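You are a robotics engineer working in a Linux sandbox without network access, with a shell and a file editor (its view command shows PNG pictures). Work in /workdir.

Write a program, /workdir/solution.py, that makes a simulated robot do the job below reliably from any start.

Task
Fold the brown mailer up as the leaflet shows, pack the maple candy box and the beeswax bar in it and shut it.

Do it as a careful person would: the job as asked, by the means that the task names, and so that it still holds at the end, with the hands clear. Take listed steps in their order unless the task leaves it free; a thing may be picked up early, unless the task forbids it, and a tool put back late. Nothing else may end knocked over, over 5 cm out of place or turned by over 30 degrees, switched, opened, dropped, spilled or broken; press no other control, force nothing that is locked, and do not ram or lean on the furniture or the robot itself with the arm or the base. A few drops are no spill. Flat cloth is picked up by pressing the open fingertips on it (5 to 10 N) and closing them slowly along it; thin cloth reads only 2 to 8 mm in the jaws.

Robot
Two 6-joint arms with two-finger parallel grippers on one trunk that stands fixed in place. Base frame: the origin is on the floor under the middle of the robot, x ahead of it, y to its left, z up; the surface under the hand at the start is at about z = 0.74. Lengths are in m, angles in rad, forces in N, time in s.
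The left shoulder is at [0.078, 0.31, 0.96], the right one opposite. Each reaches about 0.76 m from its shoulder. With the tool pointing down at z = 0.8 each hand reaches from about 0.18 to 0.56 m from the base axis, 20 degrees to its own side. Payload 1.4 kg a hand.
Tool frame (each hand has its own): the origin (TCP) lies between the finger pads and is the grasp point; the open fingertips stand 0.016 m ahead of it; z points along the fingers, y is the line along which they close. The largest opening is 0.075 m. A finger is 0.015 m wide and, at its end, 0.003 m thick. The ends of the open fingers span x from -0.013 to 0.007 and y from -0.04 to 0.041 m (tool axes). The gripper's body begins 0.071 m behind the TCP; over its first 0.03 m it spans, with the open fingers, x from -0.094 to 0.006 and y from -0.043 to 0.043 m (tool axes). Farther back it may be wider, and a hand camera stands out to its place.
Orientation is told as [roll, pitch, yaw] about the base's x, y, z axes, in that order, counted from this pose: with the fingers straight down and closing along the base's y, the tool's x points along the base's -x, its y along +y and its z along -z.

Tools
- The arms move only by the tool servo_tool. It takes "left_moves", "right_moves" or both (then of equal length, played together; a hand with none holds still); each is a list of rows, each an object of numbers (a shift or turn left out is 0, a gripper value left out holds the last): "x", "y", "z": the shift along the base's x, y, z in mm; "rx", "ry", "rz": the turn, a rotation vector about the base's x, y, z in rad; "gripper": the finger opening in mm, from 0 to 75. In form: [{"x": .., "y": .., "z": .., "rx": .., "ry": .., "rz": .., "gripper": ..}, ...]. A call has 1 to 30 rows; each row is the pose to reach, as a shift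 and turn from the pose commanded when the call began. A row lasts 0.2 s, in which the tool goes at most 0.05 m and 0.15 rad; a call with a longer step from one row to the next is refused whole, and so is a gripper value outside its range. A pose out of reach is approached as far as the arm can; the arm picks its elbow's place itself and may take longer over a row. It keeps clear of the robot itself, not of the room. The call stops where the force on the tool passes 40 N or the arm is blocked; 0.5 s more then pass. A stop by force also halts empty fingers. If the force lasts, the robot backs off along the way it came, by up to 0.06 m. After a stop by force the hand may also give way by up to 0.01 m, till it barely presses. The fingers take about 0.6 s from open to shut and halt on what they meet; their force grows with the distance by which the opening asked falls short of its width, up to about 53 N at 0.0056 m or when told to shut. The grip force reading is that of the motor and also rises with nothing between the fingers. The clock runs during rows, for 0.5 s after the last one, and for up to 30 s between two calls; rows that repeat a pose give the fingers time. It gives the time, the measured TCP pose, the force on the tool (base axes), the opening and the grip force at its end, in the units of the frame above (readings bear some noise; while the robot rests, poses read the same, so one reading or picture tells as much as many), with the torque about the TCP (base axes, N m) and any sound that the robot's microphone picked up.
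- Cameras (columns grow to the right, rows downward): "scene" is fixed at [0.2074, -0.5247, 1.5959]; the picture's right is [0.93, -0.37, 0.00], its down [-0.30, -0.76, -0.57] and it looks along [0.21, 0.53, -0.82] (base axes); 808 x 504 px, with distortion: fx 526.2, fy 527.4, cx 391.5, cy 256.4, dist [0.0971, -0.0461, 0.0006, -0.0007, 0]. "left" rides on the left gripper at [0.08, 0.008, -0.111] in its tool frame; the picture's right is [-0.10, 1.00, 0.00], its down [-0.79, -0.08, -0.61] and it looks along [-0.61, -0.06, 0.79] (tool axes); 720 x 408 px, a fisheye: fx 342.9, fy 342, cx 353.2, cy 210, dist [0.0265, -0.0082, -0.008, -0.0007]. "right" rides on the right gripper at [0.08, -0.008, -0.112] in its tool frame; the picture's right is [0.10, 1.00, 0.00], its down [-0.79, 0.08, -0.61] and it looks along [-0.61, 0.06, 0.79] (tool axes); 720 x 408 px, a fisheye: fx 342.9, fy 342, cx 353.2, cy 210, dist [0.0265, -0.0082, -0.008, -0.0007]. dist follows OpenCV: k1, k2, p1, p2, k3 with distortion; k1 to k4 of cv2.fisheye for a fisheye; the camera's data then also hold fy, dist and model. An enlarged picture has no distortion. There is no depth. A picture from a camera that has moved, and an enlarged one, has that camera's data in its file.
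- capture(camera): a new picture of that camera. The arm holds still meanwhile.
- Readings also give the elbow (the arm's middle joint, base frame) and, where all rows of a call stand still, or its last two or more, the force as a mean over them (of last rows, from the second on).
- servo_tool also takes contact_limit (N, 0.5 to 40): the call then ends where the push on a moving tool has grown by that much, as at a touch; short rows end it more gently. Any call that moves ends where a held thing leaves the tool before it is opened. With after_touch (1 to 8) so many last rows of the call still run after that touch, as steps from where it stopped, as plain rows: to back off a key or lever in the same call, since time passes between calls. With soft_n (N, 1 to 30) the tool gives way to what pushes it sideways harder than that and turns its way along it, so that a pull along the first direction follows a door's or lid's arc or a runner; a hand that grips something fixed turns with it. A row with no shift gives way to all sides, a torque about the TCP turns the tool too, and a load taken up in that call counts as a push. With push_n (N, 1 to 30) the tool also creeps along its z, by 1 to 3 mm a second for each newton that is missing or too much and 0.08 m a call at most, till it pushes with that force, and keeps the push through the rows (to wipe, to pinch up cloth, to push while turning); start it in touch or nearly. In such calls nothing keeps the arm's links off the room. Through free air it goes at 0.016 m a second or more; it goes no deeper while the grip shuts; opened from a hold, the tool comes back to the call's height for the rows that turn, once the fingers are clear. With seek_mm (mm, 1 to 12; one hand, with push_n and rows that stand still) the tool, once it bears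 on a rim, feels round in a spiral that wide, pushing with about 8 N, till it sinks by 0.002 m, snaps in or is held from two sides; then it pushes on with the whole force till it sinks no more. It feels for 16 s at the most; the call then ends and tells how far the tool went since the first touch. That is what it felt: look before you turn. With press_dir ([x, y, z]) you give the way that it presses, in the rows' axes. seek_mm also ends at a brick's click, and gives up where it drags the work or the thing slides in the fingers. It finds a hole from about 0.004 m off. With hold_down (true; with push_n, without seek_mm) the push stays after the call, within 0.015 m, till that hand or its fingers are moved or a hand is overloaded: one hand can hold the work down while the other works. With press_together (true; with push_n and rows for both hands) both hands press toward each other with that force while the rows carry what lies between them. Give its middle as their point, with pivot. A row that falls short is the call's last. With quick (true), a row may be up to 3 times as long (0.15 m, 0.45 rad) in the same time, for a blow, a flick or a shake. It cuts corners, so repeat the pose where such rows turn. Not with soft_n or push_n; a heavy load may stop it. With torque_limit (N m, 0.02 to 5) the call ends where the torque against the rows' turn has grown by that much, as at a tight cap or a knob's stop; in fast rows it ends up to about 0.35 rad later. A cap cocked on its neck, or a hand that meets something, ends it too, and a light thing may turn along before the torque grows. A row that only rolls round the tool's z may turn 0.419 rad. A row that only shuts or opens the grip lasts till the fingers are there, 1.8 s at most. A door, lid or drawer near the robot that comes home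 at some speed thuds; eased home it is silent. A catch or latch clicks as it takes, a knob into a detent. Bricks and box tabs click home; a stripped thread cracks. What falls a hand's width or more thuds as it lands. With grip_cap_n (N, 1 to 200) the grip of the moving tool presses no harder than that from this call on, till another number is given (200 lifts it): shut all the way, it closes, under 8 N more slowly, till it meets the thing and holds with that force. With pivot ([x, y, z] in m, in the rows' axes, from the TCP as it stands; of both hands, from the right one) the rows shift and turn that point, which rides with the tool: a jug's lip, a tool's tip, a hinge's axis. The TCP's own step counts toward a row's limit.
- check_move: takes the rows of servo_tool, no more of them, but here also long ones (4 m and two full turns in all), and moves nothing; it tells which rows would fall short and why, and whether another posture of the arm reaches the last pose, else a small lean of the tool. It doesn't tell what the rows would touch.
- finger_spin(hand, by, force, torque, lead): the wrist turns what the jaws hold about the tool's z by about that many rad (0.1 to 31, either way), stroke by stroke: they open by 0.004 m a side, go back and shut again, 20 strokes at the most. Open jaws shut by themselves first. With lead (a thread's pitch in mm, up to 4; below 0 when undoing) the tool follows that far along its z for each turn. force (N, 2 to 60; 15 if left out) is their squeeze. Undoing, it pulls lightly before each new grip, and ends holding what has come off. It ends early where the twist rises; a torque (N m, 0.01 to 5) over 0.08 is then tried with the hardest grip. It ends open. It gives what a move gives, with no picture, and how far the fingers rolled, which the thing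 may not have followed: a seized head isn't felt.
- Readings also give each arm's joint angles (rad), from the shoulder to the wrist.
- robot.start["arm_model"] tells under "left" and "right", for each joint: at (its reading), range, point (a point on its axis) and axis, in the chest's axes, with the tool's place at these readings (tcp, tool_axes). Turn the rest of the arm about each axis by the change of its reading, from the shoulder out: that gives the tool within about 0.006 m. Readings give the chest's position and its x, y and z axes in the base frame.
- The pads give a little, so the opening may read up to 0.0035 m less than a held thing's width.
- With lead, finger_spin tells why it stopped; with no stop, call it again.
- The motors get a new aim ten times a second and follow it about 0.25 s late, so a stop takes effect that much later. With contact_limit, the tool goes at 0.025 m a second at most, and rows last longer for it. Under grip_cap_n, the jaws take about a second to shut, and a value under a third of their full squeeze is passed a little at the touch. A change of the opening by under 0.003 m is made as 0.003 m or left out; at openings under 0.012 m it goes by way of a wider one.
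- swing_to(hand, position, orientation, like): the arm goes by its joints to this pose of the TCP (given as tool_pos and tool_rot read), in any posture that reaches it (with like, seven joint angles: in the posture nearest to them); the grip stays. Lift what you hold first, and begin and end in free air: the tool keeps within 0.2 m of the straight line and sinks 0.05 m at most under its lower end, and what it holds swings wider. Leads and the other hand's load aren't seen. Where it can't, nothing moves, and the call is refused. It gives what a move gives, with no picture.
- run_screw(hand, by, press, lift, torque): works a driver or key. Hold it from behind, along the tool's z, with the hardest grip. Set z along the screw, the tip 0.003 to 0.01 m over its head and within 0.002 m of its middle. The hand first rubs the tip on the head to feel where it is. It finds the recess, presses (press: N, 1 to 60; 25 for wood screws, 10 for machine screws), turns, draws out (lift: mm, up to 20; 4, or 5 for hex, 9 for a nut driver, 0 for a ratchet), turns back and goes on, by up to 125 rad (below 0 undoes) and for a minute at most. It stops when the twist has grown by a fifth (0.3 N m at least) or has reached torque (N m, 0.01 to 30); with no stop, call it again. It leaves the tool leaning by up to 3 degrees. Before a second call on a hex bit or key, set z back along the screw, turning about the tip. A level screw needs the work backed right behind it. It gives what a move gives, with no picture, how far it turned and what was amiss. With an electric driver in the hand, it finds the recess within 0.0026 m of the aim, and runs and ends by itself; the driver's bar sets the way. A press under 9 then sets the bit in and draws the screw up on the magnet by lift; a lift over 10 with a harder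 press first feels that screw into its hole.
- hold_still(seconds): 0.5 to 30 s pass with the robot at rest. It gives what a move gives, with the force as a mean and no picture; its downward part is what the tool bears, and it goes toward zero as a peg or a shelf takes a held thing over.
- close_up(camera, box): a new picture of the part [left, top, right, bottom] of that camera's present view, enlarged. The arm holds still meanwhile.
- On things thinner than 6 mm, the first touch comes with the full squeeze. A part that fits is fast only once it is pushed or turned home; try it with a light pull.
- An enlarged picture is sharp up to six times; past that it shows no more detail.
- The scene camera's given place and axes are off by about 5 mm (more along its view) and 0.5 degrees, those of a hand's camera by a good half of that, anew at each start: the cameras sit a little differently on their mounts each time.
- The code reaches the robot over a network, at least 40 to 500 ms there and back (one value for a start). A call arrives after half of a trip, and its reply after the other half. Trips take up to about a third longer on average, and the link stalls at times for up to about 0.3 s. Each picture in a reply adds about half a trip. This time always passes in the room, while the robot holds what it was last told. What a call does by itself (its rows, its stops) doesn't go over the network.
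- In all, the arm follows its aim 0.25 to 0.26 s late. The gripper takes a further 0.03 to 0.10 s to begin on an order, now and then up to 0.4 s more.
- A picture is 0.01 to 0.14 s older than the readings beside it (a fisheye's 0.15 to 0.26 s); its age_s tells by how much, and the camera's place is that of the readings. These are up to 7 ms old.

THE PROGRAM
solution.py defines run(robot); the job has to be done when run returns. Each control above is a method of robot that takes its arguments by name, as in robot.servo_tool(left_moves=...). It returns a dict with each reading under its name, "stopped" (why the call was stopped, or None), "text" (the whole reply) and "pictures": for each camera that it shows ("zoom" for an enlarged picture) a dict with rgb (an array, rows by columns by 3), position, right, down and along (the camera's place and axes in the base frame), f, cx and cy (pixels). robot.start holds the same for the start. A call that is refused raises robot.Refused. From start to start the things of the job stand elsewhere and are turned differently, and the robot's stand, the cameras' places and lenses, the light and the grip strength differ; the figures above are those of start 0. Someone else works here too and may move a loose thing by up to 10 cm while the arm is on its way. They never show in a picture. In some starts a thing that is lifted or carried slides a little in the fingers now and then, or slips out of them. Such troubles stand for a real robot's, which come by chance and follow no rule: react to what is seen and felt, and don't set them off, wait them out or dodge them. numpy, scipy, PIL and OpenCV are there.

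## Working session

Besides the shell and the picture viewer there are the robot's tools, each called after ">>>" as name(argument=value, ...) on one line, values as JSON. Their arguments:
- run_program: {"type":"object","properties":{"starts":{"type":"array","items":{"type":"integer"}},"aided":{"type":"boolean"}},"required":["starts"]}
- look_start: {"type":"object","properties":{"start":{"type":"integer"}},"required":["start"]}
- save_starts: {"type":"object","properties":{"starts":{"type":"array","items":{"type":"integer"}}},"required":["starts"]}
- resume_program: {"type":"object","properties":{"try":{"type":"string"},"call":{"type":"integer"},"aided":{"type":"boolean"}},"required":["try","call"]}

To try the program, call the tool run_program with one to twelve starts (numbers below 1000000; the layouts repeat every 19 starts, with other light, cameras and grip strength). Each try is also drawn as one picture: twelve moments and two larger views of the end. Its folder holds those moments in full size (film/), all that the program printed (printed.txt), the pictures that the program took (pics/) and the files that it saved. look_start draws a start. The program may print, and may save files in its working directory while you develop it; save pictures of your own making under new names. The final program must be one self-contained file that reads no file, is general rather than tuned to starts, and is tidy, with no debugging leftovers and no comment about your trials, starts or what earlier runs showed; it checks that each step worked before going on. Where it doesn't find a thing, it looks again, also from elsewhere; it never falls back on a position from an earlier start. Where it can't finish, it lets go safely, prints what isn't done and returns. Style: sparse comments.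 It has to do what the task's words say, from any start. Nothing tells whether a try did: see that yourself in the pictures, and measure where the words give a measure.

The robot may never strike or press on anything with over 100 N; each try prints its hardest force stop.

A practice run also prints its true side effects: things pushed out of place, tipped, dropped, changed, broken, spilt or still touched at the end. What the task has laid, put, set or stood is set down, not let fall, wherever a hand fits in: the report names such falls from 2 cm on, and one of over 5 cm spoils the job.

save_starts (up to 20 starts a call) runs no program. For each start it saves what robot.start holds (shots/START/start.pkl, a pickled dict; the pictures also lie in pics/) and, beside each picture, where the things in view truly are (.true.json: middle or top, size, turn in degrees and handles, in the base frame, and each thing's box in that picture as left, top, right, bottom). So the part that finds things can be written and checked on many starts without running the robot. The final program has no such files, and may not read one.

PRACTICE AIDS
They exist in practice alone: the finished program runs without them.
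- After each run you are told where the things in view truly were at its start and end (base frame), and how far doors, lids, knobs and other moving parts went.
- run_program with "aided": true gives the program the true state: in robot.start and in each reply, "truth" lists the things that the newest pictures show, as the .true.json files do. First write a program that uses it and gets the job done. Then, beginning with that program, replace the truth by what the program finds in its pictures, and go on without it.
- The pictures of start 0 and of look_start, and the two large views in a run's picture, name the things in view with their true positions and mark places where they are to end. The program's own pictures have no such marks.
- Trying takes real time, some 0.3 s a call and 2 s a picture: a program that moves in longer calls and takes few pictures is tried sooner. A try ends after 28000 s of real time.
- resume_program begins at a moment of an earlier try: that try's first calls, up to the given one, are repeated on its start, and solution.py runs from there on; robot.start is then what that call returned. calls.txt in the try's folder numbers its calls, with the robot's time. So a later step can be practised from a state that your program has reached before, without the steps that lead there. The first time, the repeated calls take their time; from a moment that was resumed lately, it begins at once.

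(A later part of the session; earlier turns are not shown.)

View /workdir/dev/a.png

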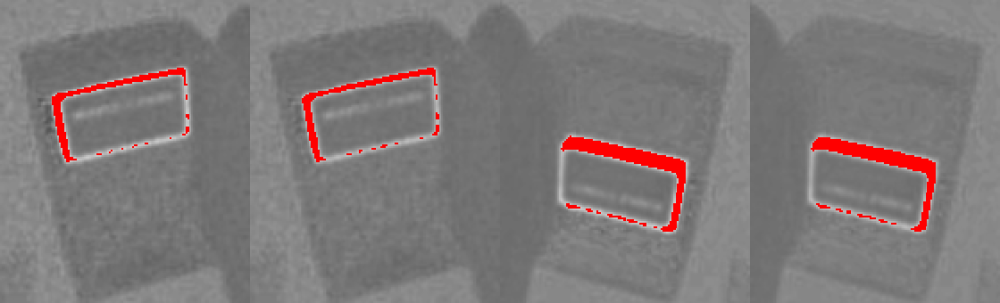

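```bash
cd /workdir && wc -l src/*.py dev/harness.py && cat src/a_core.py src/b_motion.py
```

```text
  287 src/a_core.py
  198 src/b_motion.py
  261 src/c_vision.py
  246 src/d_job.py
  555 src/e_job.py
   99 dev/harness.py
 1646 total
"""Folds the mailer, packs the candy box and the beeswax bar, and shuts the lid.

Lengths are in mm and hinge angles in degrees. The mailer's frame has its origin on the table under
the middle of its base, u from the front wall toward the lid, v to the left and z up.
"""
import contextlib
import functools
import itertools
import re

import cv2
import numpy as np
from scipy.ndimage import map_coordinates
from scipy.optimize import least_squares
from scipy.spatial.transform import Rotation

TABLE = 740.0
CARD = 2.8
TIP = 16.0
DOWN = np.diag([-1.0, 1.0, -1.0])
UP = np.array([0.0, 0.0, 1.0])
LEFT, RIGHT = 1, -1


class Trouble(Exception):
    """A step did not work."""


def check(good, complaint):
    if not good:
        raise Trouble(complaint)


def retry(done, action, attempts, recover):
    complaint = 'the step had no effect'
    for attempt in range(attempts):
        if done():
            return
        if attempt: print('   RETRY', getattr(action, 'func', action).__name__, attempt)  #D
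        try:
            action(attempt)
        except Trouble as trouble:
            complaint = trouble
            print('   TROUBLE', trouble)  #D
            recover()
    check(done(), complaint)


def turn(vector):
    return cv2.Rodrigues(np.asarray(vector, float))[0]


def turn_of(R):
    return Rotation.from_matrix(R).as_rotvec()


def Rx(deg):
    return turn([np.radians(deg), 0, 0])


def Ry(deg):
    return turn([0, np.radians(deg), 0])


def Rz(deg):
    return turn([0, 0, np.radians(deg)])


def cos(deg):
    return np.cos(np.radians(deg))


def sin(deg):
    return np.sin(np.radians(deg))


def norm(v):
    return np.linalg.norm(v, axis=-1)


# ---------------------------------------------------------------- the arms' geometry

JOINT_RANGE = np.array([[-2.58, -1.54, 0.03, -1.54, 0.03, -2.06], [2.58, 2.06, 3.05, 1.54, 3.11, 2.06]])
AXES = np.array([[0, 0, 1], [0, 1, 0], [0, 1, 0], [0, 1, 0], [0, 0, -1], [1, 0, 0]], float)
LINKS = np.array([[20, 0, 0], [0, 0, 264], [245, 0, 60], [74, 0, 0], [0, 0, 0], [182.3, 0, -44]], float)
FLANGE = np.array([[0.0, 0, 1], [0, 1, 0], [-1, 0, 0]])
RAISED = np.array([0, 0, np.pi / 2, 0, np.pi / 2, 0])


def forward(side, q):
    """Fingertip, tool axes, and each joint's point and axis."""
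    p, R, points, axes = np.array([60.0, 300 * side, 960]), np.eye(3), [], []
    for axis, link, angle in zip(AXES, LINKS, q - RAISED):
        points.append(p)
        axes.append(R @ axis)
        R = R @ turn(axis * angle)
        p = p + R @ link
    return p, R @ FLANGE, np.array(points), np.array(axes)


def inverse(side, p, R):
    """Joint angles for a fingertip pose, and the margin to their limits (negative: out of reach)."""
    R = R @ FLANGE.T
    x, y, z = p - R @ LINKS[5] - [60, 300 * side, 960]
    azimuth = np.arctan2(y, x)
    R = turn([0, 0, -azimuth]) @ R
    pitch = np.arctan2(-R[2, 0], R[0, 0])
    x, z = np.hypot(x, y) - 20 - 74 * np.cos(pitch), z + 74 * np.sin(pitch)
    upper, fore = 264, np.hypot(245, 60)
    stretch = (x * x + z * z - upper ** 2 - fore ** 2) / (2 * upper * fore)
    bend = np.arccos(np.clip(stretch, -1, 1))
    shoulder = np.arctan2(x, z) - np.arctan2(fore * np.sin(bend), upper + fore * np.cos(bend))
    elbow = bend + np.arctan2(60, 245)
    q = np.array([azimuth, shoulder, elbow, pitch - shoulder - elbow + np.pi / 2,
                  np.arccos(np.clip(R[1, 0], -1, 1)), np.arctan2(-R[1, 2], R[1, 1])])
    margin = min((q - JOINT_RANGE[0]).min(), (JOINT_RANGE[1] - q).min(), 1 - stretch)
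    return np.clip(q, *JOINT_RANGE), margin


def arm_balls(side, q, gap):
    """The arm as spheres: rows of x, y, z and radius."""
    p, R, joints, axes = forward(side, q)
    hand = [(x, s * (gap / 2 + r), z, r) for s in (-1, 1)
            for z, back, r in ((-3, -5, 2), (-12, -13, 3), (-24, -24, 4), (-38, -36, 7), (-54, -56, 10))
            for x in np.linspace(back + r, 6.5 - r, 4)]
    hand += [(x, y, -80, 16) for x in (-10, -32, -55, -78) for y in (-30, 0, 30)]
    hand += [(-44, 0, z, 30) for z in (-115, -140, -165, -185)] + [(-85, 0, -112, 16)]
    hand += [(x, 6 * side, -140, 8) for x in (0, 20, 40, 60)] + [(88, 8 * side, -137, 16)]
    hand = np.array(hand, float)
    links = [(*(joints[4] - axes[4] * d), 33) for d in (30, 55)]
    links += [(*(joints[i] + (joints[i + 1] - joints[i]) * t), 40) for i in (1, 2) for t in np.linspace(0.3, 1, 6)]
    return np.r_[np.c_[p + hand[:, :3] @ R.T, hand[:, 3]], links]


def chest_room(balls):
    x, z, radius = balls[:-12, [0, 2, 3]].T
    return (np.hypot(np.maximum(x - 180, 0), np.maximum(np.abs(z - 868) - 25, 0)) - radius).min()


def room_between(a, b):
    return (norm(a[:, None, :3] - b[None, :, :3]) - a[:, None, 3] - b[None, :, 3]).min()


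# ---------------------------------------------------------------- the mailer's geometry

def mirrored(half):
    return half + [(u, -v) for u, v in half[::-1] if v]


def blank():
    """Each panel's parent, a point on its hinge, its direction from the hinge, and its flat outline."""
    panels = {
        'base': (None, (0, 0), (1, 0), mirrored([(-54, 88.3), (54, 88.3)])),
        'front': ('base', (-54, 0), (-1, 0), mirrored([(-107, 0), (-110, 7), (-117, 10), (-117, 85), (-54, 85)])),
        'back': ('base', (54, 0), (1, 0), mirrored([(54, 85), (117.1, 85)])),
        'lid': ('back', (117.1, 0), (1, 0), mirrored([(117.1, 77), (221.6, 77)])),
        'tuck': ('lid', (221.6, 0), (1, 0), mirrored([(221.6, 72.4), (257, 72.4), (266, 70.5), (273, 66),
                                                      (277.4, 59.3), (279.2, 51)]))}
    ear = [(57.7, 85), (57.7, 130.7), (61.8, 134.7), (99, 134.7), (113.7, 110), (115.2, 85)]
    flaps = {
        'front ear': ('front', 85, [(-u, v) for u, v in ear[::-1]]),
        'back ear': ('back', 85, ear),
        'wing': ('lid', 77, [(120.5, 77), (121.5, 86), (124.5, 93), (131, 103.7), (141.2, 114.2),
                             (154.2, 124.2), (165.2, 130.9), (196.5, 130.9), (215.7, 77)]),
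        'outer': ('base', 88.3, [(-55.7, 88.3), (-55.7, 151.3), (55.7, 151.3), (55.7, 88.3)]),
        'top': ('outer', 151.3, [(-52, 151.3), (-52, 158.2), (52, 158.2), (52, 151.3)]),
        'inner': ('top', 158.2, [(-51.8, 158.2), (-48.6, 218.9), (-40.3, 218.9), (-37, 221.7), (-20.5, 221.7),
                                 (-17, 218.9), (17, 218.9), (20.5, 221.7), (37, 221.7), (40.3, 218.9),
                                 (48.6, 218.9), (51.8, 158.2)])}
    for side in (LEFT, RIGHT):
        for name, (parent, hinge, outline) in flaps.items():
            panels[name, side] = (parent if parent in panels else (parent, side), (0, side * hinge), (0, side),
                                  [(u, side * v) for u, v in outline[::side]])
    return {name: (parent, np.array([*hinge, CARD / 2]), np.array([*out, 0.0]), np.array(outline, float))
            for name, (parent, hinge, out, outline) in panels.items()}


PANELS = blank()


def rim(step):
    """Points round each panel in flat coordinates: the panel's number, the point, and the way out of the panel."""
    rows = []
    for number, (_, _, _, outline) in enumerate(PANELS.values()):
        for a, b in zip(outline, np.roll(outline, -1, 0)):
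            count, along = max(1, round(norm(b - a) / step)), (b - a) / norm(b - a)
            rows += [(number, *(a + (b - a) * (i + 0.5) / count), CARD / 2, -along[1], along[0], 0)
                     for i in range(count)]
    rows = np.array(rows)
    return rows[:, 0].astype(int), rows[:, 1:4], rows[:, 4:]


def flat_map():
    """The panel's number at each mm of the flat blank."""
    numbers = np.full((600, 600), 255, np.uint8)
    for number, (_, _, _, outline) in enumerate(PANELS.values()):
        cv2.fillPoly(numbers, [np.int32(outline[:, ::-1] + 300.5)], number)
    return numbers


RIM_PANEL, RIM, RIM_OUT = rim(3)
RIM_STARTS = np.flatnonzero(np.diff(RIM_PANEL)) + 1
FLAT = flat_map()


def rolled_wall(side):
    return {(name, side): 90 for name in ('front ear', 'back ear', 'outer', 'top', 'inner')}


class Place:
    """A frame on the table."""

    def __init__(self, x, y, yaw):
        self.origin, self.R, self.yaw = np.array([x, y, TABLE]), Rz(yaw), yaw

    def world(self, p):
        return self.origin + np.asarray(p, float) @ self.R.T

    def local(self, p):
        return (p - self.origin) @ self.R

    def frames(self):
        return {'base': (self.R, self.origin)}


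class Mailer(Place):
    """Where the mailer lies and how far each hinge is folded."""

    def __init__(self, values):
        self.values = {**{name: 0.0 for name in PANELS}, **values}
        super().__init__(self['x'], self['y'], self['yaw'])

    def __getitem__(self, key):
        return self.values[key]

    def changed(self, values):
        return Mailer({**self.values, **values})

    def moved(self, by):
        return self.changed({key: self[key] + change for key, change in by.items()})

    def toward(self, values, t):
        return self.moved({key: (value - self[key]) * t for key, value in values.items()})

    def rolled(self, side):
        """A side wall springs far out again unless its tabs hold it."""
        return self['outer', side] > 80

    def free_hinges(self):
        """The hinges that can still turn, and whose panels are wide enough to show it."""
        fast = [key for side in (LEFT, RIGHT) if self.rolled(side) for key in rolled_wall(side)]
        return [key for key in PANELS if key not in ['base', ('top', LEFT), ('top', RIGHT), *fast]]

    def frames(self):
        """For each panel, R and t that take its flat coordinates to the base frame."""
        frames = {None: (self.R, self.origin)}
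        for name, (parent, hinge, out, _) in PANELS.items():
            R, t = frames[parent]
            folded = R @ turn(np.radians(self[name]) * np.array([out[1], -out[0], 0]))
            frames[name] = folded, t + (R - folded) @ hinge
        del frames[None]
        return frames

    def point(self, panel, u, v, z, side):
        """Where a point of the flat blank has got to, in the mailer's frame with v counted toward side."""
        R, t = self.frames()[panel]
        return self.local(R @ [u, v * side, z] + t) * [1, side, 1]

    def placed(self, panels, points):
        R, t = map(np.array, zip(*self.frames().values()))
        return np.einsum('nij,...nj->...ni', R[panels], points) + t[panels]

    def balls(self):
        points = self.placed(RIM_PANEL[::5], RIM[::5])
        return np.c_[points, np.full(len(points), 3)]


class Item:
    """A thing to pack: its size, its colour as weights on warmth and redness, and where it was last seen."""

    def __init__(self, name, size, colour):
        self.name, self.size, self.colour = name, np.array(size, float), colour
        self.corners, self.place = (np.indices((2, 2, 2)).reshape(3, -1).T - [0.5, 0.5, 0]) * size, None

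    def balls(self):
        points = np.array([(u, v, 0) for u in (-0.4, 0, 0.4) for v in (-0.25, 0.25)]) * self.size
        return np.c_[self.place.world(points), np.full(len(points), 20)]

# ---------------------------------------------------------------- moving the arms

STIFFNESS = np.array([80, 80, 80, 10, 10, 10.0])
DEADBAND = np.array([5.5, 7.7, 2, 12, 9.5, 11]) * 1e-3
DEADBAND_PER_LOAD = np.array([0, 1.7, 2.5, 5, 18, 0]) * 1e-3
SAG = np.array([0, 0.37, 0.47, 0, 5, 0]) * 1e-3
GIVE = np.array([0.05, 0.05, 0.03, 0.27, 0.2, 0.15])
PLAY = np.array([0.12, 0, 0, 0.13, 0.15, 0.06])
WEIGHTS = (np.arange(6)[:, None] <= [1, 2, 3, 5]) * [14.4, 9.6, 8.5, 6.9]
USUAL_TRIM = np.array([0] * 10 + [-0.85] + [0] * 6)
TRIM_SPREAD = np.array([0.8, 0.5, 0.5, 3, 3, 3, 15, 8, 5, 0.3, 0.2, 2.5, 2.5, 2.5, 0.3, 0.3, 0.3])


class Aim:
    """A pose of the point between the fingertips, the opening, the force to press with, and mm a row."""

    def __init__(self, p, R, gap, force=(0, 0, 0), pace=35, back=0):
        self.p, self.R, self.gap, self.pace = np.array(p, float), R, gap, pace
        self.force, self.back = np.array(force, float), back

    def toward(self, other, t):
        return Aim(self.p + (other.p - self.p) * t, turn(turn_of(other.R @ self.R.T) * t) @ self.R,
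                   self.gap + (other.gap - self.gap) * t, self.force + (other.force - self.force) * t,
                   back=max(self.back, other.back))

    def steps_to(self, other, length, angle):
        return max(norm(other.p - self.p) / length, norm(turn_of(other.R @ self.R.T)) / angle,
                   norm(other.force - self.force) / 4, abs(other.gap - self.gap) / 25)

    def shifted(self, by=(0, 0, 0), gap=None, force=(0, 0, 0), pace=35):
        return Aim(self.p + by, self.R, self.gap if gap is None else gap, force, pace)

    def turned(self, pivot, R):
        return Aim(pivot + R @ (self.p - pivot), R @ self.R, self.gap, R @ self.force, self.pace)

    def row(self, start):
        shift = self.p - start.p - (self.R - start.R)[:, 2] * TIP
        values = np.r_[shift, turn_of(self.R @ start.R.T), np.clip(self.gap, 0, 75)]
        return dict(zip(('x', 'y', 'z', 'rx', 'ry', 'rz', 'gripper'), map(float, values)))


class Arm:
    """One arm. Its trim holds what the motors' readings miss: six joint offsets, a shift of the hand,
    a tilt of the arm's foot, and a shift and turn of the camera on its mount."""

    def __init__(self, side, start):
        self.side, self.name = side, 'left' if side == LEFT else 'right'
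        self.trim = USUAL_TRIM.copy()
        model = start['arm_model'][self.name]
        R = Rotation.from_matrix(np.array(model['tool_axes']).T).as_matrix()
        self.sent = Aim((np.array(model['tcp']) + start['chest position']) * 1000 + R[:, 2] * TIP, R, 75)
        self.read(start)
        self.take_over(self.sent)
        view = View(start['pictures'][self.name])
        self.mount = (view.p - self.reading.p) @ self.reading.R, self.reading.R.T @ view.R

    def read(self, reply):
        R = Rotation.from_euler('xyz', reply[self.name + '_tool_rot']).as_matrix() @ DOWN
        self.gap = reply[self.name + '_finger_gap'] * 1000
        self.reading = Aim(np.array(reply[self.name + '_tool_pos']) * 1000 + R[:, 2] * TIP, R, self.gap)
        self.motors = inverse(self.side, self.reading.p, R)[0]
        self.torque = STIFFNESS * (inverse(self.side, self.sent.p, self.sent.R)[0] - self.motors)
        self.q = self.motors + self.error(self.motors, self.torque, self.trim)
        self.p, self.R = forward(self.side, self.q)[:2]
        self.force = np.array(reply[self.name + '_wrist_force'])

    def has_card(self):
        return 1 < self.gap < 6

    def holds(self, item):
        return abs(self.gap - item.size[1]) < 5

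    def weight(self, q):
        """The torque that gravity puts on each joint."""
        p, R, joints, axes = forward(self.side, q)
        centres = np.array([joints[1:3].mean(0), joints[2:4].mean(0), joints[4], p + R @ [-44, 0, -120]])
        levers = WEIGHTS @ centres - WEIGHTS.sum(1)[:, None] * joints
        return (np.cross(UP, levers) * axes).sum(1) / 1000

    def error(self, motors, torque, trim):
        """How far the joints truly stand from the motors."""
        p, _, joints, axes = forward(self.side, motors)
        jacobian = np.r_[np.cross(axes, p - joints).T, axes.T]
        tilt = np.radians([*trim[9:11], 0])
        shift, lean = np.linalg.solve(jacobian, np.c_[[*trim[6:9], 0, 0, 0], [*np.cross(tilt, p - joints[0]), *tilt]]).T
        load = self.weight(motors) - torque
        return (np.radians(trim[:6] + GIVE * load + PLAY * np.tanh(load / 0.1))
                + shift / max(1, np.abs(shift).max() / 0.168) + lean)

    def motors_for(self, q, torque=0):
        motors = q
        for _ in range(3):
            motors = q - self.error(motors, torque, self.trim)
        return motors

    def camera(self, motors, torque, trim):
        p, R = forward(self.side, motors + self.error(motors, torque, trim))[:2]
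        return p + R @ (self.mount[0] + trim[11:14]), R @ turn(np.radians(trim[14:])) @ self.mount[1]

    def balls(self, aim):
        return arm_balls(self.side, inverse(self.side, aim.p, aim.R)[0], aim.gap)

    def room(self, aim):
        """Roughly how many mm the aim stays off the joints' limits and the robot's chest."""
        q, margin = inverse(self.side, aim.p, aim.R)
        if margin < 0:
            return 200 * margin
        motors = q - self.error(q, 0, self.trim)
        margin = min(margin, (motors - JOINT_RANGE[0]).min(), (JOINT_RANGE[1] - motors).min())
        return min(200 * margin, *(chest_room(arm_balls(self.side, angles, aim.gap)) for angles in (q, motors)))

    def take_over(self, commanded):
        self.sent, self.aim = commanded, Aim(self.p, self.R, commanded.gap)
        self.last_q, self.heading = self.q, np.zeros(6)

    def command(self, aim):
        """The pose to command so that soft, sticky joints come to the aim and press as it asks."""
        q = inverse(self.side, aim.p, aim.R)[0]
        self.heading = np.clip(self.heading + (q - self.last_q) / 0.002, -1, 1)
        self.last_q = q
        p, _, joints, axes = forward(self.side, q)
        weight = self.weight(q)
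        lead = (DEADBAND + DEADBAND_PER_LOAD * np.abs(weight)) * self.heading - SAG * weight
        torque = np.cross(axes, p - aim.R[:, 2] * aim.back - joints) @ aim.force / 1000 + STIFFNESS * lead
        return Aim(*forward(self.side, self.motors_for(q, torque) + torque / STIFFNESS)[:2], aim.gap)


class Hands:
    def __init__(self, robot):
        self.robot, self.clicks = robot, 0
        self.left, self.right = self.arms = [Arm(side, robot.start) for side in (LEFT, RIGHT)]

    def other(self, arm):
        return self.right if arm is self.left else self.left

    def call(self, control, **arguments):
        try:
            return getattr(self.robot, control)(**arguments)
        except self.robot.Refused as refusal:
            raise Trouble(refusal) from refusal

    def read(self, reply):
        self.reply = reply
        self.clicks += str(reply.get('heard')).count('click')
        for arm in self.arms:
            arm.read(reply)

    def wait(self, seconds):
        self.read(self.call('hold_still', seconds=seconds))

    def settle(self, arm):
        """A stop leaves the commanded pose unknown by a little; this sets it anew, in free air."""
        self.read(self.call(
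            'swing_to', hand=arm.name, position=((arm.sent.p - arm.sent.R[:, 2] * TIP) / 1000).tolist(),
            orientation=Rotation.from_matrix(arm.sent.R @ DOWN).as_euler('xyz').tolist()))

    def go(self, arm, *aims, **options):
        self.move({arm: aims}, **options)

    def move(self, paths, rest=0, carrying=False, **options):
        """Takes each arm through its aims."""
        dev_move(self, paths)  #D
        for arm, aims in paths.items():
            check(min(map(arm.room, aims)) > min(0, arm.room(arm.aim) - 1), f'the {arm.name} arm cannot reach')
        commands = []
        for leg in range(max(map(len, paths.values()))):
            goals = {arm: aims[min(leg, len(aims) - 1)] for arm, aims in paths.items()}
            count = int(max(arm.aim.steps_to(goal, goal.pace, 0.125) for arm, goal in goals.items()) - 1e-6) + 1
            commands += [[arm.command(arm.aim.toward(goals[arm], (i + 1) / count)) if arm in goals else arm.sent
                          for arm in self.arms] for i in range(count)]
            for arm in goals:
                arm.aim = goals[arm]
        commands, moving = commands + commands[-1:] * rest, list(paths)
        while commands:
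            rows = [[arm.sent for arm in self.arms]]
            for command in commands:
                pairs = list(zip(rows[-1], command))
                parts = int(max(a.steps_to(b, 46, 0.145) for a, b in pairs) - 1e-6) + 1
                rows += [[a.toward(b, (k + 1) / parts) for a, b in pairs] for k in range(parts)]
            rows, commands = rows[1:31], rows[31:]
            self.send(moving, rows, **options)
            if self.reply['stopped']:
                slid, moving = re.search(r'stopped in row (\d+).*held thing left', self.reply['text']), self.arms
                for arm in self.arms:
                    arm.sent = arm.reading.shifted(gap=arm.sent.gap)
                check(slid and not carrying, self.reply['stopped'])
                commands = rows[int(slid[1]):] + commands or rows[-1:]
                options.pop('grip_cap_n', None)
            check('out of reach' not in self.reply['text'], 'an arm fell short')

    def send(self, moving, rows, **options):
        for arm, commands in zip(self.arms, zip(*rows)):
            if arm in moving:
                options[arm.name + '_moves'] = [command.row(arm.sent) for command in commands]
        reply = self.call('servo_tool', **options)
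        self.left.sent, self.right.sent = rows[-1]
        self.read(reply)
```

```bash
cd /workdir && cat src/c_vision.py
```

```text
# ---------------------------------------------------------------- seeing

def warmth_of(rgb):
    return (rgb[..., 0] - rgb[..., 2]) / (rgb[..., 0] + rgb[..., 2] + 10)


class View:
    """A picture, its colours balanced on the blue table top, and its camera."""

    def __init__(self, picture, pose=None):
        self.lens = picture
        self.p, self.R = pose or (np.array(picture['position']) * 1000, Rotation.from_matrix(
            np.c_[picture['right'], picture['down'], picture['along']]).as_matrix())
        self.rgb = cv2.GaussianBlur(picture['rgb'].astype(np.float32), (0, 0), 0.7)
        warmth = warmth_of(self.rgb)
        self.rgb *= [78, 101, 130] / np.median(self.rgb[warmth < np.percentile(warmth, 5) + 0.08], 0)
        self.warmth = warmth_of(self.rgb)
        red, _, blue = np.moveaxis(self.rgb, 2, 0)
        card = (self.warmth > 0.12) & (self.warmth < 0.4)
        self.blueness = blue - red * (np.median(blue[card] / red[card]) if card.any() else 0.6)

    def pixels(self, points, pose=None):
        p, R = pose or (self.p, self.R)
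        x, y, z = np.moveaxis((points - p) @ R, -1, 0)
        k = self.lens.get('dist', [0] * 4)
        if self.lens.get('model') == 'fisheye':
            r = np.hypot(x, y) + 1e-9
            angle = np.minimum(np.arctan2(r, z), 1.45)
            gain = angle * np.polyval([*k[::-1], 1], angle ** 2) / r
            x, y = x * gain, y * gain
        else:
            x, y = x / z, y / z
            r2 = np.minimum(x * x + y * y, 1.2)
            gain = 1 + k[0] * r2 + k[1] * r2 ** 2 + 2 * k[2] * y + 2 * k[3] * x
            x, y = x * gain + k[3] * r2, y * gain + k[2] * r2
        f = self.lens['f']
        return np.stack([x * f + self.lens['cx'], y * self.lens.get('fy', f) + self.lens['cy']], -1)


def sample(image, pixels):
    return map_coordinates(image, [pixels[..., 1], pixels[..., 0]], order=1)


def match_edges(mailer, view, reach):
    """Where the mailer's outline meets the blue table top near where it is expected."""
    half = UP * CARD / 2
    middle, along, out, over, under = view.pixels(mailer.placed(RIM_PANEL, np.array(
        [RIM, RIM + np.cross(RIM_OUT, UP), RIM + RIM_OUT, RIM + half, RIM - half])))
    normal = (along - middle)[:, ::-1] * [1, -1]
    normal *= (np.sign(((out - middle) * normal).sum(1)) / (norm(normal) + 1e-9))[:, None]
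    upper = (((over - under) * normal).sum(1) > 0)[:, None]
    edge = np.where(upper, over, under)
    cover = np.zeros(view.warmth.shape, np.uint8)
    for number in range(len(PANELS)):
        for face in (over, under):
            cv2.fillPoly(cover, [np.round(face[RIM_PANEL == number]).astype(np.int32)], 1)
    free = np.flatnonzero(sample(cover, edge + normal * 3) + sample(cover, edge + normal * 7) == 0)
    steps = np.arange(-reach - 3, reach + 3.1, 0.5)
    line = edge[free, None] + steps[:, None] * normal[free, None]
    warmth, blueness = sample(view.warmth, line), sample(view.blueness, line)
    level = (blueness[:, :-13] + blueness[:, 13:]) / 2
    before, after = level - blueness[:, 6:-7], level - blueness[:, 7:-6]
    crossing = (warmth[:, :-13] > 0.08) & (warmth[:, 13:] < -0.1) & (before > 0) & (after <= 0)
    offsets = np.where(crossing, steps[6:-7] + 0.5 * before / (np.abs(before - after) + 1e-9), 1e3)
    offset = offsets[np.arange(len(free)), np.abs(offsets).argmin(1)]
    found, offset = free[offset < 1e3], offset[offset < 1e3]
    return (RIM_PANEL[found], (RIM + np.where(upper, half, -half))[found],
            edge[found] + normal[found] * offset[:, None], normal[found])


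def fit(mailer, views, spread, slack=(0.7, 0.12), reaches=(20, 12, 7, 4, 3)):
    """Moves the values named in spread, and each camera within its slack, till the outline fits the pictures.

    Returns the mailer and the number of outline points that fit; the views are corrected in place."""
    poses = [(view.p, view.R) for view in views]
    scale = np.r_[list(spread.values()), np.tile(np.repeat(slack, 3), len(views))]

    def unpack(x):
        x = x * scale
        changed = mailer.changed({key: mailer[key] + dx for key, dx in zip(spread, x)})
        return changed, [(p + dx[:3], turn(np.radians(dx[3:])) @ R)
                         for (p, R), dx in zip(poses, x[len(spread):].reshape(-1, 6))]

    def misses(x):
        changed, cameras = unpack(x)
        return np.concatenate([((view.pixels(changed.placed(panel, points), camera) - pixels) * normal).sum(1)
                               for view, camera, (panel, points, pixels, normal) in zip(views, cameras, matches)])

    x, fitted = np.zeros(len(scale)), mailer
    for reach in reaches:
        matches = [match_edges(fitted, view, reach) for view in views]
        r = misses(x)
        J = np.array([misses(x + e * 1e-3) - r for e in np.eye(len(x))]).T / 1e-3
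        step = np.zeros(len(x))
        for _ in range(8):
            weight = 1 / np.hypot(1, (r + J @ step) * 8 / reach) / (reach / 3) ** 2
            step = -np.linalg.solve(J.T * weight @ J + np.eye(len(x)), J.T @ (weight * r) + x)
        x = x + step
        fitted, cameras = unpack(x)
        for view, camera in zip(views, cameras):
            view.p, view.R = camera
    return fitted, int((np.abs(misses(x)) < 0.8).sum())


CELL = 4
GRID = np.stack([*np.meshgrid(np.arange(-100, 1000, CELL), np.arange(-700, 700, CELL), indexing='ij')], -1)
GRID = np.concatenate([GRID, np.full((*GRID.shape[:2], 1), TABLE)], -1)


def find_blank(view):
    """The flat blank's place, by sliding its shape over the table."""
    warmth = sample(view.warmth, view.pixels(GRID))
    card, blue = ((warmth > 0.08) & (warmth < 0.45)).astype(np.float32), (warmth < -0.1).astype(np.float32)
    results = []
    for yaw in range(-60, 61, 4):
        shape = np.zeros((161, 161), np.float32)
        for _, _, _, outline in PANELS.values():
            cv2.fillPoly(shape, [np.round((outline @ Rz(yaw)[:2, :2].T)[:, ::-1] / CELL + 80).astype(np.int32)], 1)
        margin = cv2.dilate(shape, np.ones((11, 11))) - shape
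        score = cv2.filter2D(card - 3 * blue, -1, shape) + cv2.filter2D(2 * (blue - card), -1, margin)
        results.append((score.max(), *GRID[np.unravel_index(score.argmax(), score.shape)][:2], yaw))
    return Mailer(dict(zip(('x', 'y', 'yaw'), max(results)[1:])))


def find_item(item, view, floor=0):
    """By how many mm the item's outline misses the likeliest patch in the picture, and its place there."""
    fine = cv2.resize(GRID, None, fx=2, fy=2) + UP * floor
    pixels = view.pixels(fine)
    warmth = sample(view.warmth, pixels)
    redness = sample(view.rgb @ np.float32([1, -2, 1]) / (view.rgb.sum(2) + 15), pixels)
    own = (warmth > 0.2) & (item.colour[0] * warmth + item.colour[1] * redness > 1)
    specks = cv2.connectedComponents(own.astype(np.uint8))[1]
    own &= np.bincount(specks.ravel())[specks] > 7
    blobs = cv2.connectedComponents((warmth > -0.02).astype(np.uint8))[1]
    count, groups = cv2.connectedComponents(cv2.dilate(own.astype(np.uint8), np.ones((33, 33))))
    ways = np.array([Rz(angle)[0] for angle in range(0, 360, 10)])
    turned = np.array([item.corners @ Rz(yaw).T for yaw in range(180)])
    results = [(np.inf, 0, 0, 0)]
    for group in range(1, count):
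        patch = own & (groups == group)
        for shape in (patch, np.isin(blobs, blobs[patch])):
            if patch.sum() < 20 or shape.sum() > 4000:
                continue
            extent, middle = (fine[shape] @ ways.T).max(0), fine[shape].mean(0)
            for _ in range(3):
                rays = middle + turned - view.p
                shadows = view.p + rays * (middle[2] - view.p[2]) / rays[..., 2:]
                misses = extent - (shadows @ ways.T).max(1)
                shifts = misses @ ways * 2 / len(ways)
                errors = np.sqrt(((misses - shifts @ ways.T) ** 2).mean(1))
                middle = middle + shifts[errors.argmin()]
            results.append((errors.min(), *middle[:2], errors.argmin()))
    return min(results)[0], Place(*min(results)[1:])


# ---------------------------------------------------------------- measuring the folded mailer

def hidden(frames, points, eye):
    """Which points have card between them and the eye."""
    R, t = frames
    eyes, ends = ((eye - t)[:, None] @ R), (points - t[:, None]) @ R
    share = (CARD / 2 - ends[..., 2]) / (eyes[..., 2] - ends[..., 2] + 1e-9)
    panel, point = np.nonzero((share > 0.004) & (share < 1))
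    hits = ends[panel, point, :2] + (eyes[panel, 0, :2] - ends[panel, point, :2]) * share[panel, point, None]
    u, v = np.clip(hits + 300.5, 0, 599).astype(int).T
    return np.bincount(point[FLAT[u, v] == panel], minlength=len(points)) > 0


def halved(image):
    return cv2.resize(np.float32(image), None, fx=0.5, fy=0.5, interpolation=cv2.INTER_AREA)


class Evidence:
    """What a picture says for and against a shape of the mailer."""

    def __init__(self, view, bare):
        self.view = view
        table, inside = np.zeros(view.warmth.shape, np.uint8), cv2.erode(np.uint8(bare), np.ones((9, 9)))
        for border in cv2.findContours(inside, cv2.RETR_EXTERNAL, cv2.CHAIN_APPROX_NONE)[0]:
            cv2.fillPoly(table, [np.int32(view.pixels(GRID[border[:, 0, 1], border[:, 0, 0]]))], 1)
        card = (view.warmth > 0.09) & (view.warmth < 0.5)
        self.card = halved(card * table)
        self.area = halved(card * (0.2 + 0.8 * table) - (view.warmth < -0.11))
        light = np.log(cv2.GaussianBlur(view.rgb[..., 0], (0, 0), 0.7) + 50)
        slopes = [cv2.Sobel(light, -1, *order) / 8 / P['cap'] for order in ((1, 0), (0, 1))]
        ridges = cv2.Canny(*[np.int16(100 * slope) for slope in slopes], P['lo'], P['hi'], L2gradient=True) > 0
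        edges = ridges * np.hypot(*slopes).clip(0, 1)
        self.edges = cv2.dilate(np.float32(card), np.ones((3, 3))) * (edges - cv2.blur(edges, (15, 15)) - P['bias'])

    def cover(self, rim):
        cover = np.zeros(self.area.shape, np.float32)
        for outline in np.split(np.int32(self.view.pixels(rim) * 8 - 4), RIM_STARTS):
            cv2.fillPoly(cover, [outline], 1, shift=4)
        return cover

    def covered(self, rim):
        """Card under the shape, less blue table under it, in pixels."""
        return 4 * np.vdot(self.cover(rim), self.area)

    def traced(self, frames, strokes):
        """How much of the visible edges runs along steps in brightness, in pixels."""
        band = np.zeros(self.edges.shape, np.float32)
        seen = ~hidden(frames, strokes.mean(1), self.view.p)
        cv2.polylines(band, np.int32(self.view.pixels(strokes[seen]) * 16), False, 1, 2, shift=4)
        return np.vdot(band, self.edges)

    def misfit(self, rim):
        """The area in pixels, slivers aside, of card left out of the shape and of table within it."""
        cover = self.cover(rim)
        wrong = np.where(cover > 0, -self.area, self.card * cv2.dilate(cover, np.ones((25, 25)))) > 0.5
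        return 4 * int(cv2.morphologyEx(np.uint8(wrong), cv2.MORPH_OPEN, np.ones((3, 3))).sum())


P = dict(cap=0.035, bias=0.03, edge=5, prior=2, firm=6, lo=20, hi=45)  #D


def measure(before, expected, views, bare):
    """The shape of the mailer that the pictures bear out best, and the share of the card in them that it explains."""
    proofs = [Evidence(view, bare) for view in views]
    hoped, free = before.changed(expected), before.free_hinges()

    def merit(m, edges=True):
        rim = m.placed(RIM_PANEL, RIM)
        total = sum(proof.covered(rim) for proof in proofs) - 200 * max(0, TABLE - 3 - rim[:, 2].min())
        if edges:
            frames = tuple(map(np.array, zip(*m.frames().values())))
            strokes = m.placed(RIM_PANEL, RIM + np.cross(RIM_OUT, UP) * [[[1.5]], [[-1.5]]]).swapaxes(0, 1)
            total += P['edge'] * sum(proof.traced(frames, strokes) for proof in proofs)
        return total - sum(abs(m[key] - hoped[key]) * (P['prior'] if key in expected else P['firm']) for key in free)

    def climb(m, moves, steps, edges):
        best = merit(m, edges)
        for step, move, sign in itertools.product(steps, moves, (1, -1)):
            while True:
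                trial = m.moved({key: sign * step * share for key, share in move.items()})
                value = merit(trial, edges)
                if value <= best:
                    break
                m, best = trial, value
        return m

    def roughly(m):
        m = max((m.moved({'x': x, 'y': y}) for x, y in itertools.product((0, 45, -45, 90, -90), repeat=2)),
                key=lambda m: merit(m, False))
        return climb(climb(m, slides, (24, 12, 6), False), slides + hinges, (12, 6, 6, 3), False)

    slides = [{'x': 1}, {'y': 1}, {'yaw': 0.5}]
    hinges = [{key: 1} for key in free] + [{'back': 1, 'lid': -1}, {'lid': 1, 'tuck': -1}]
    spread = {'x': 10, 'y': 10, 'yaw': 5} | {key: 4 for key in free}
    poses = [(view.p, view.R) for view in views]
    m = max((roughly(before.toward(expected, t)) for t in ((1, 0.5, 0) if expected else [0])), key=merit)
    m = fit(m, views, spread, reaches=(10, 6, 4))[0]
    for key in free:
        m = max((m.moved({key: turned}) for turned in range(-48, 49, 4)), key=merit)
    m = climb(m, hinges, (3, 1.5), True)
    for view, pose in zip(views, poses):
        view.p, view.R = pose
    m = fit(m, views, spread, reaches=(6, 4, 3))[0]
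    return m, sum(proof.misfit(m.placed(RIM_PANEL, RIM)) for proof in proofs)
```

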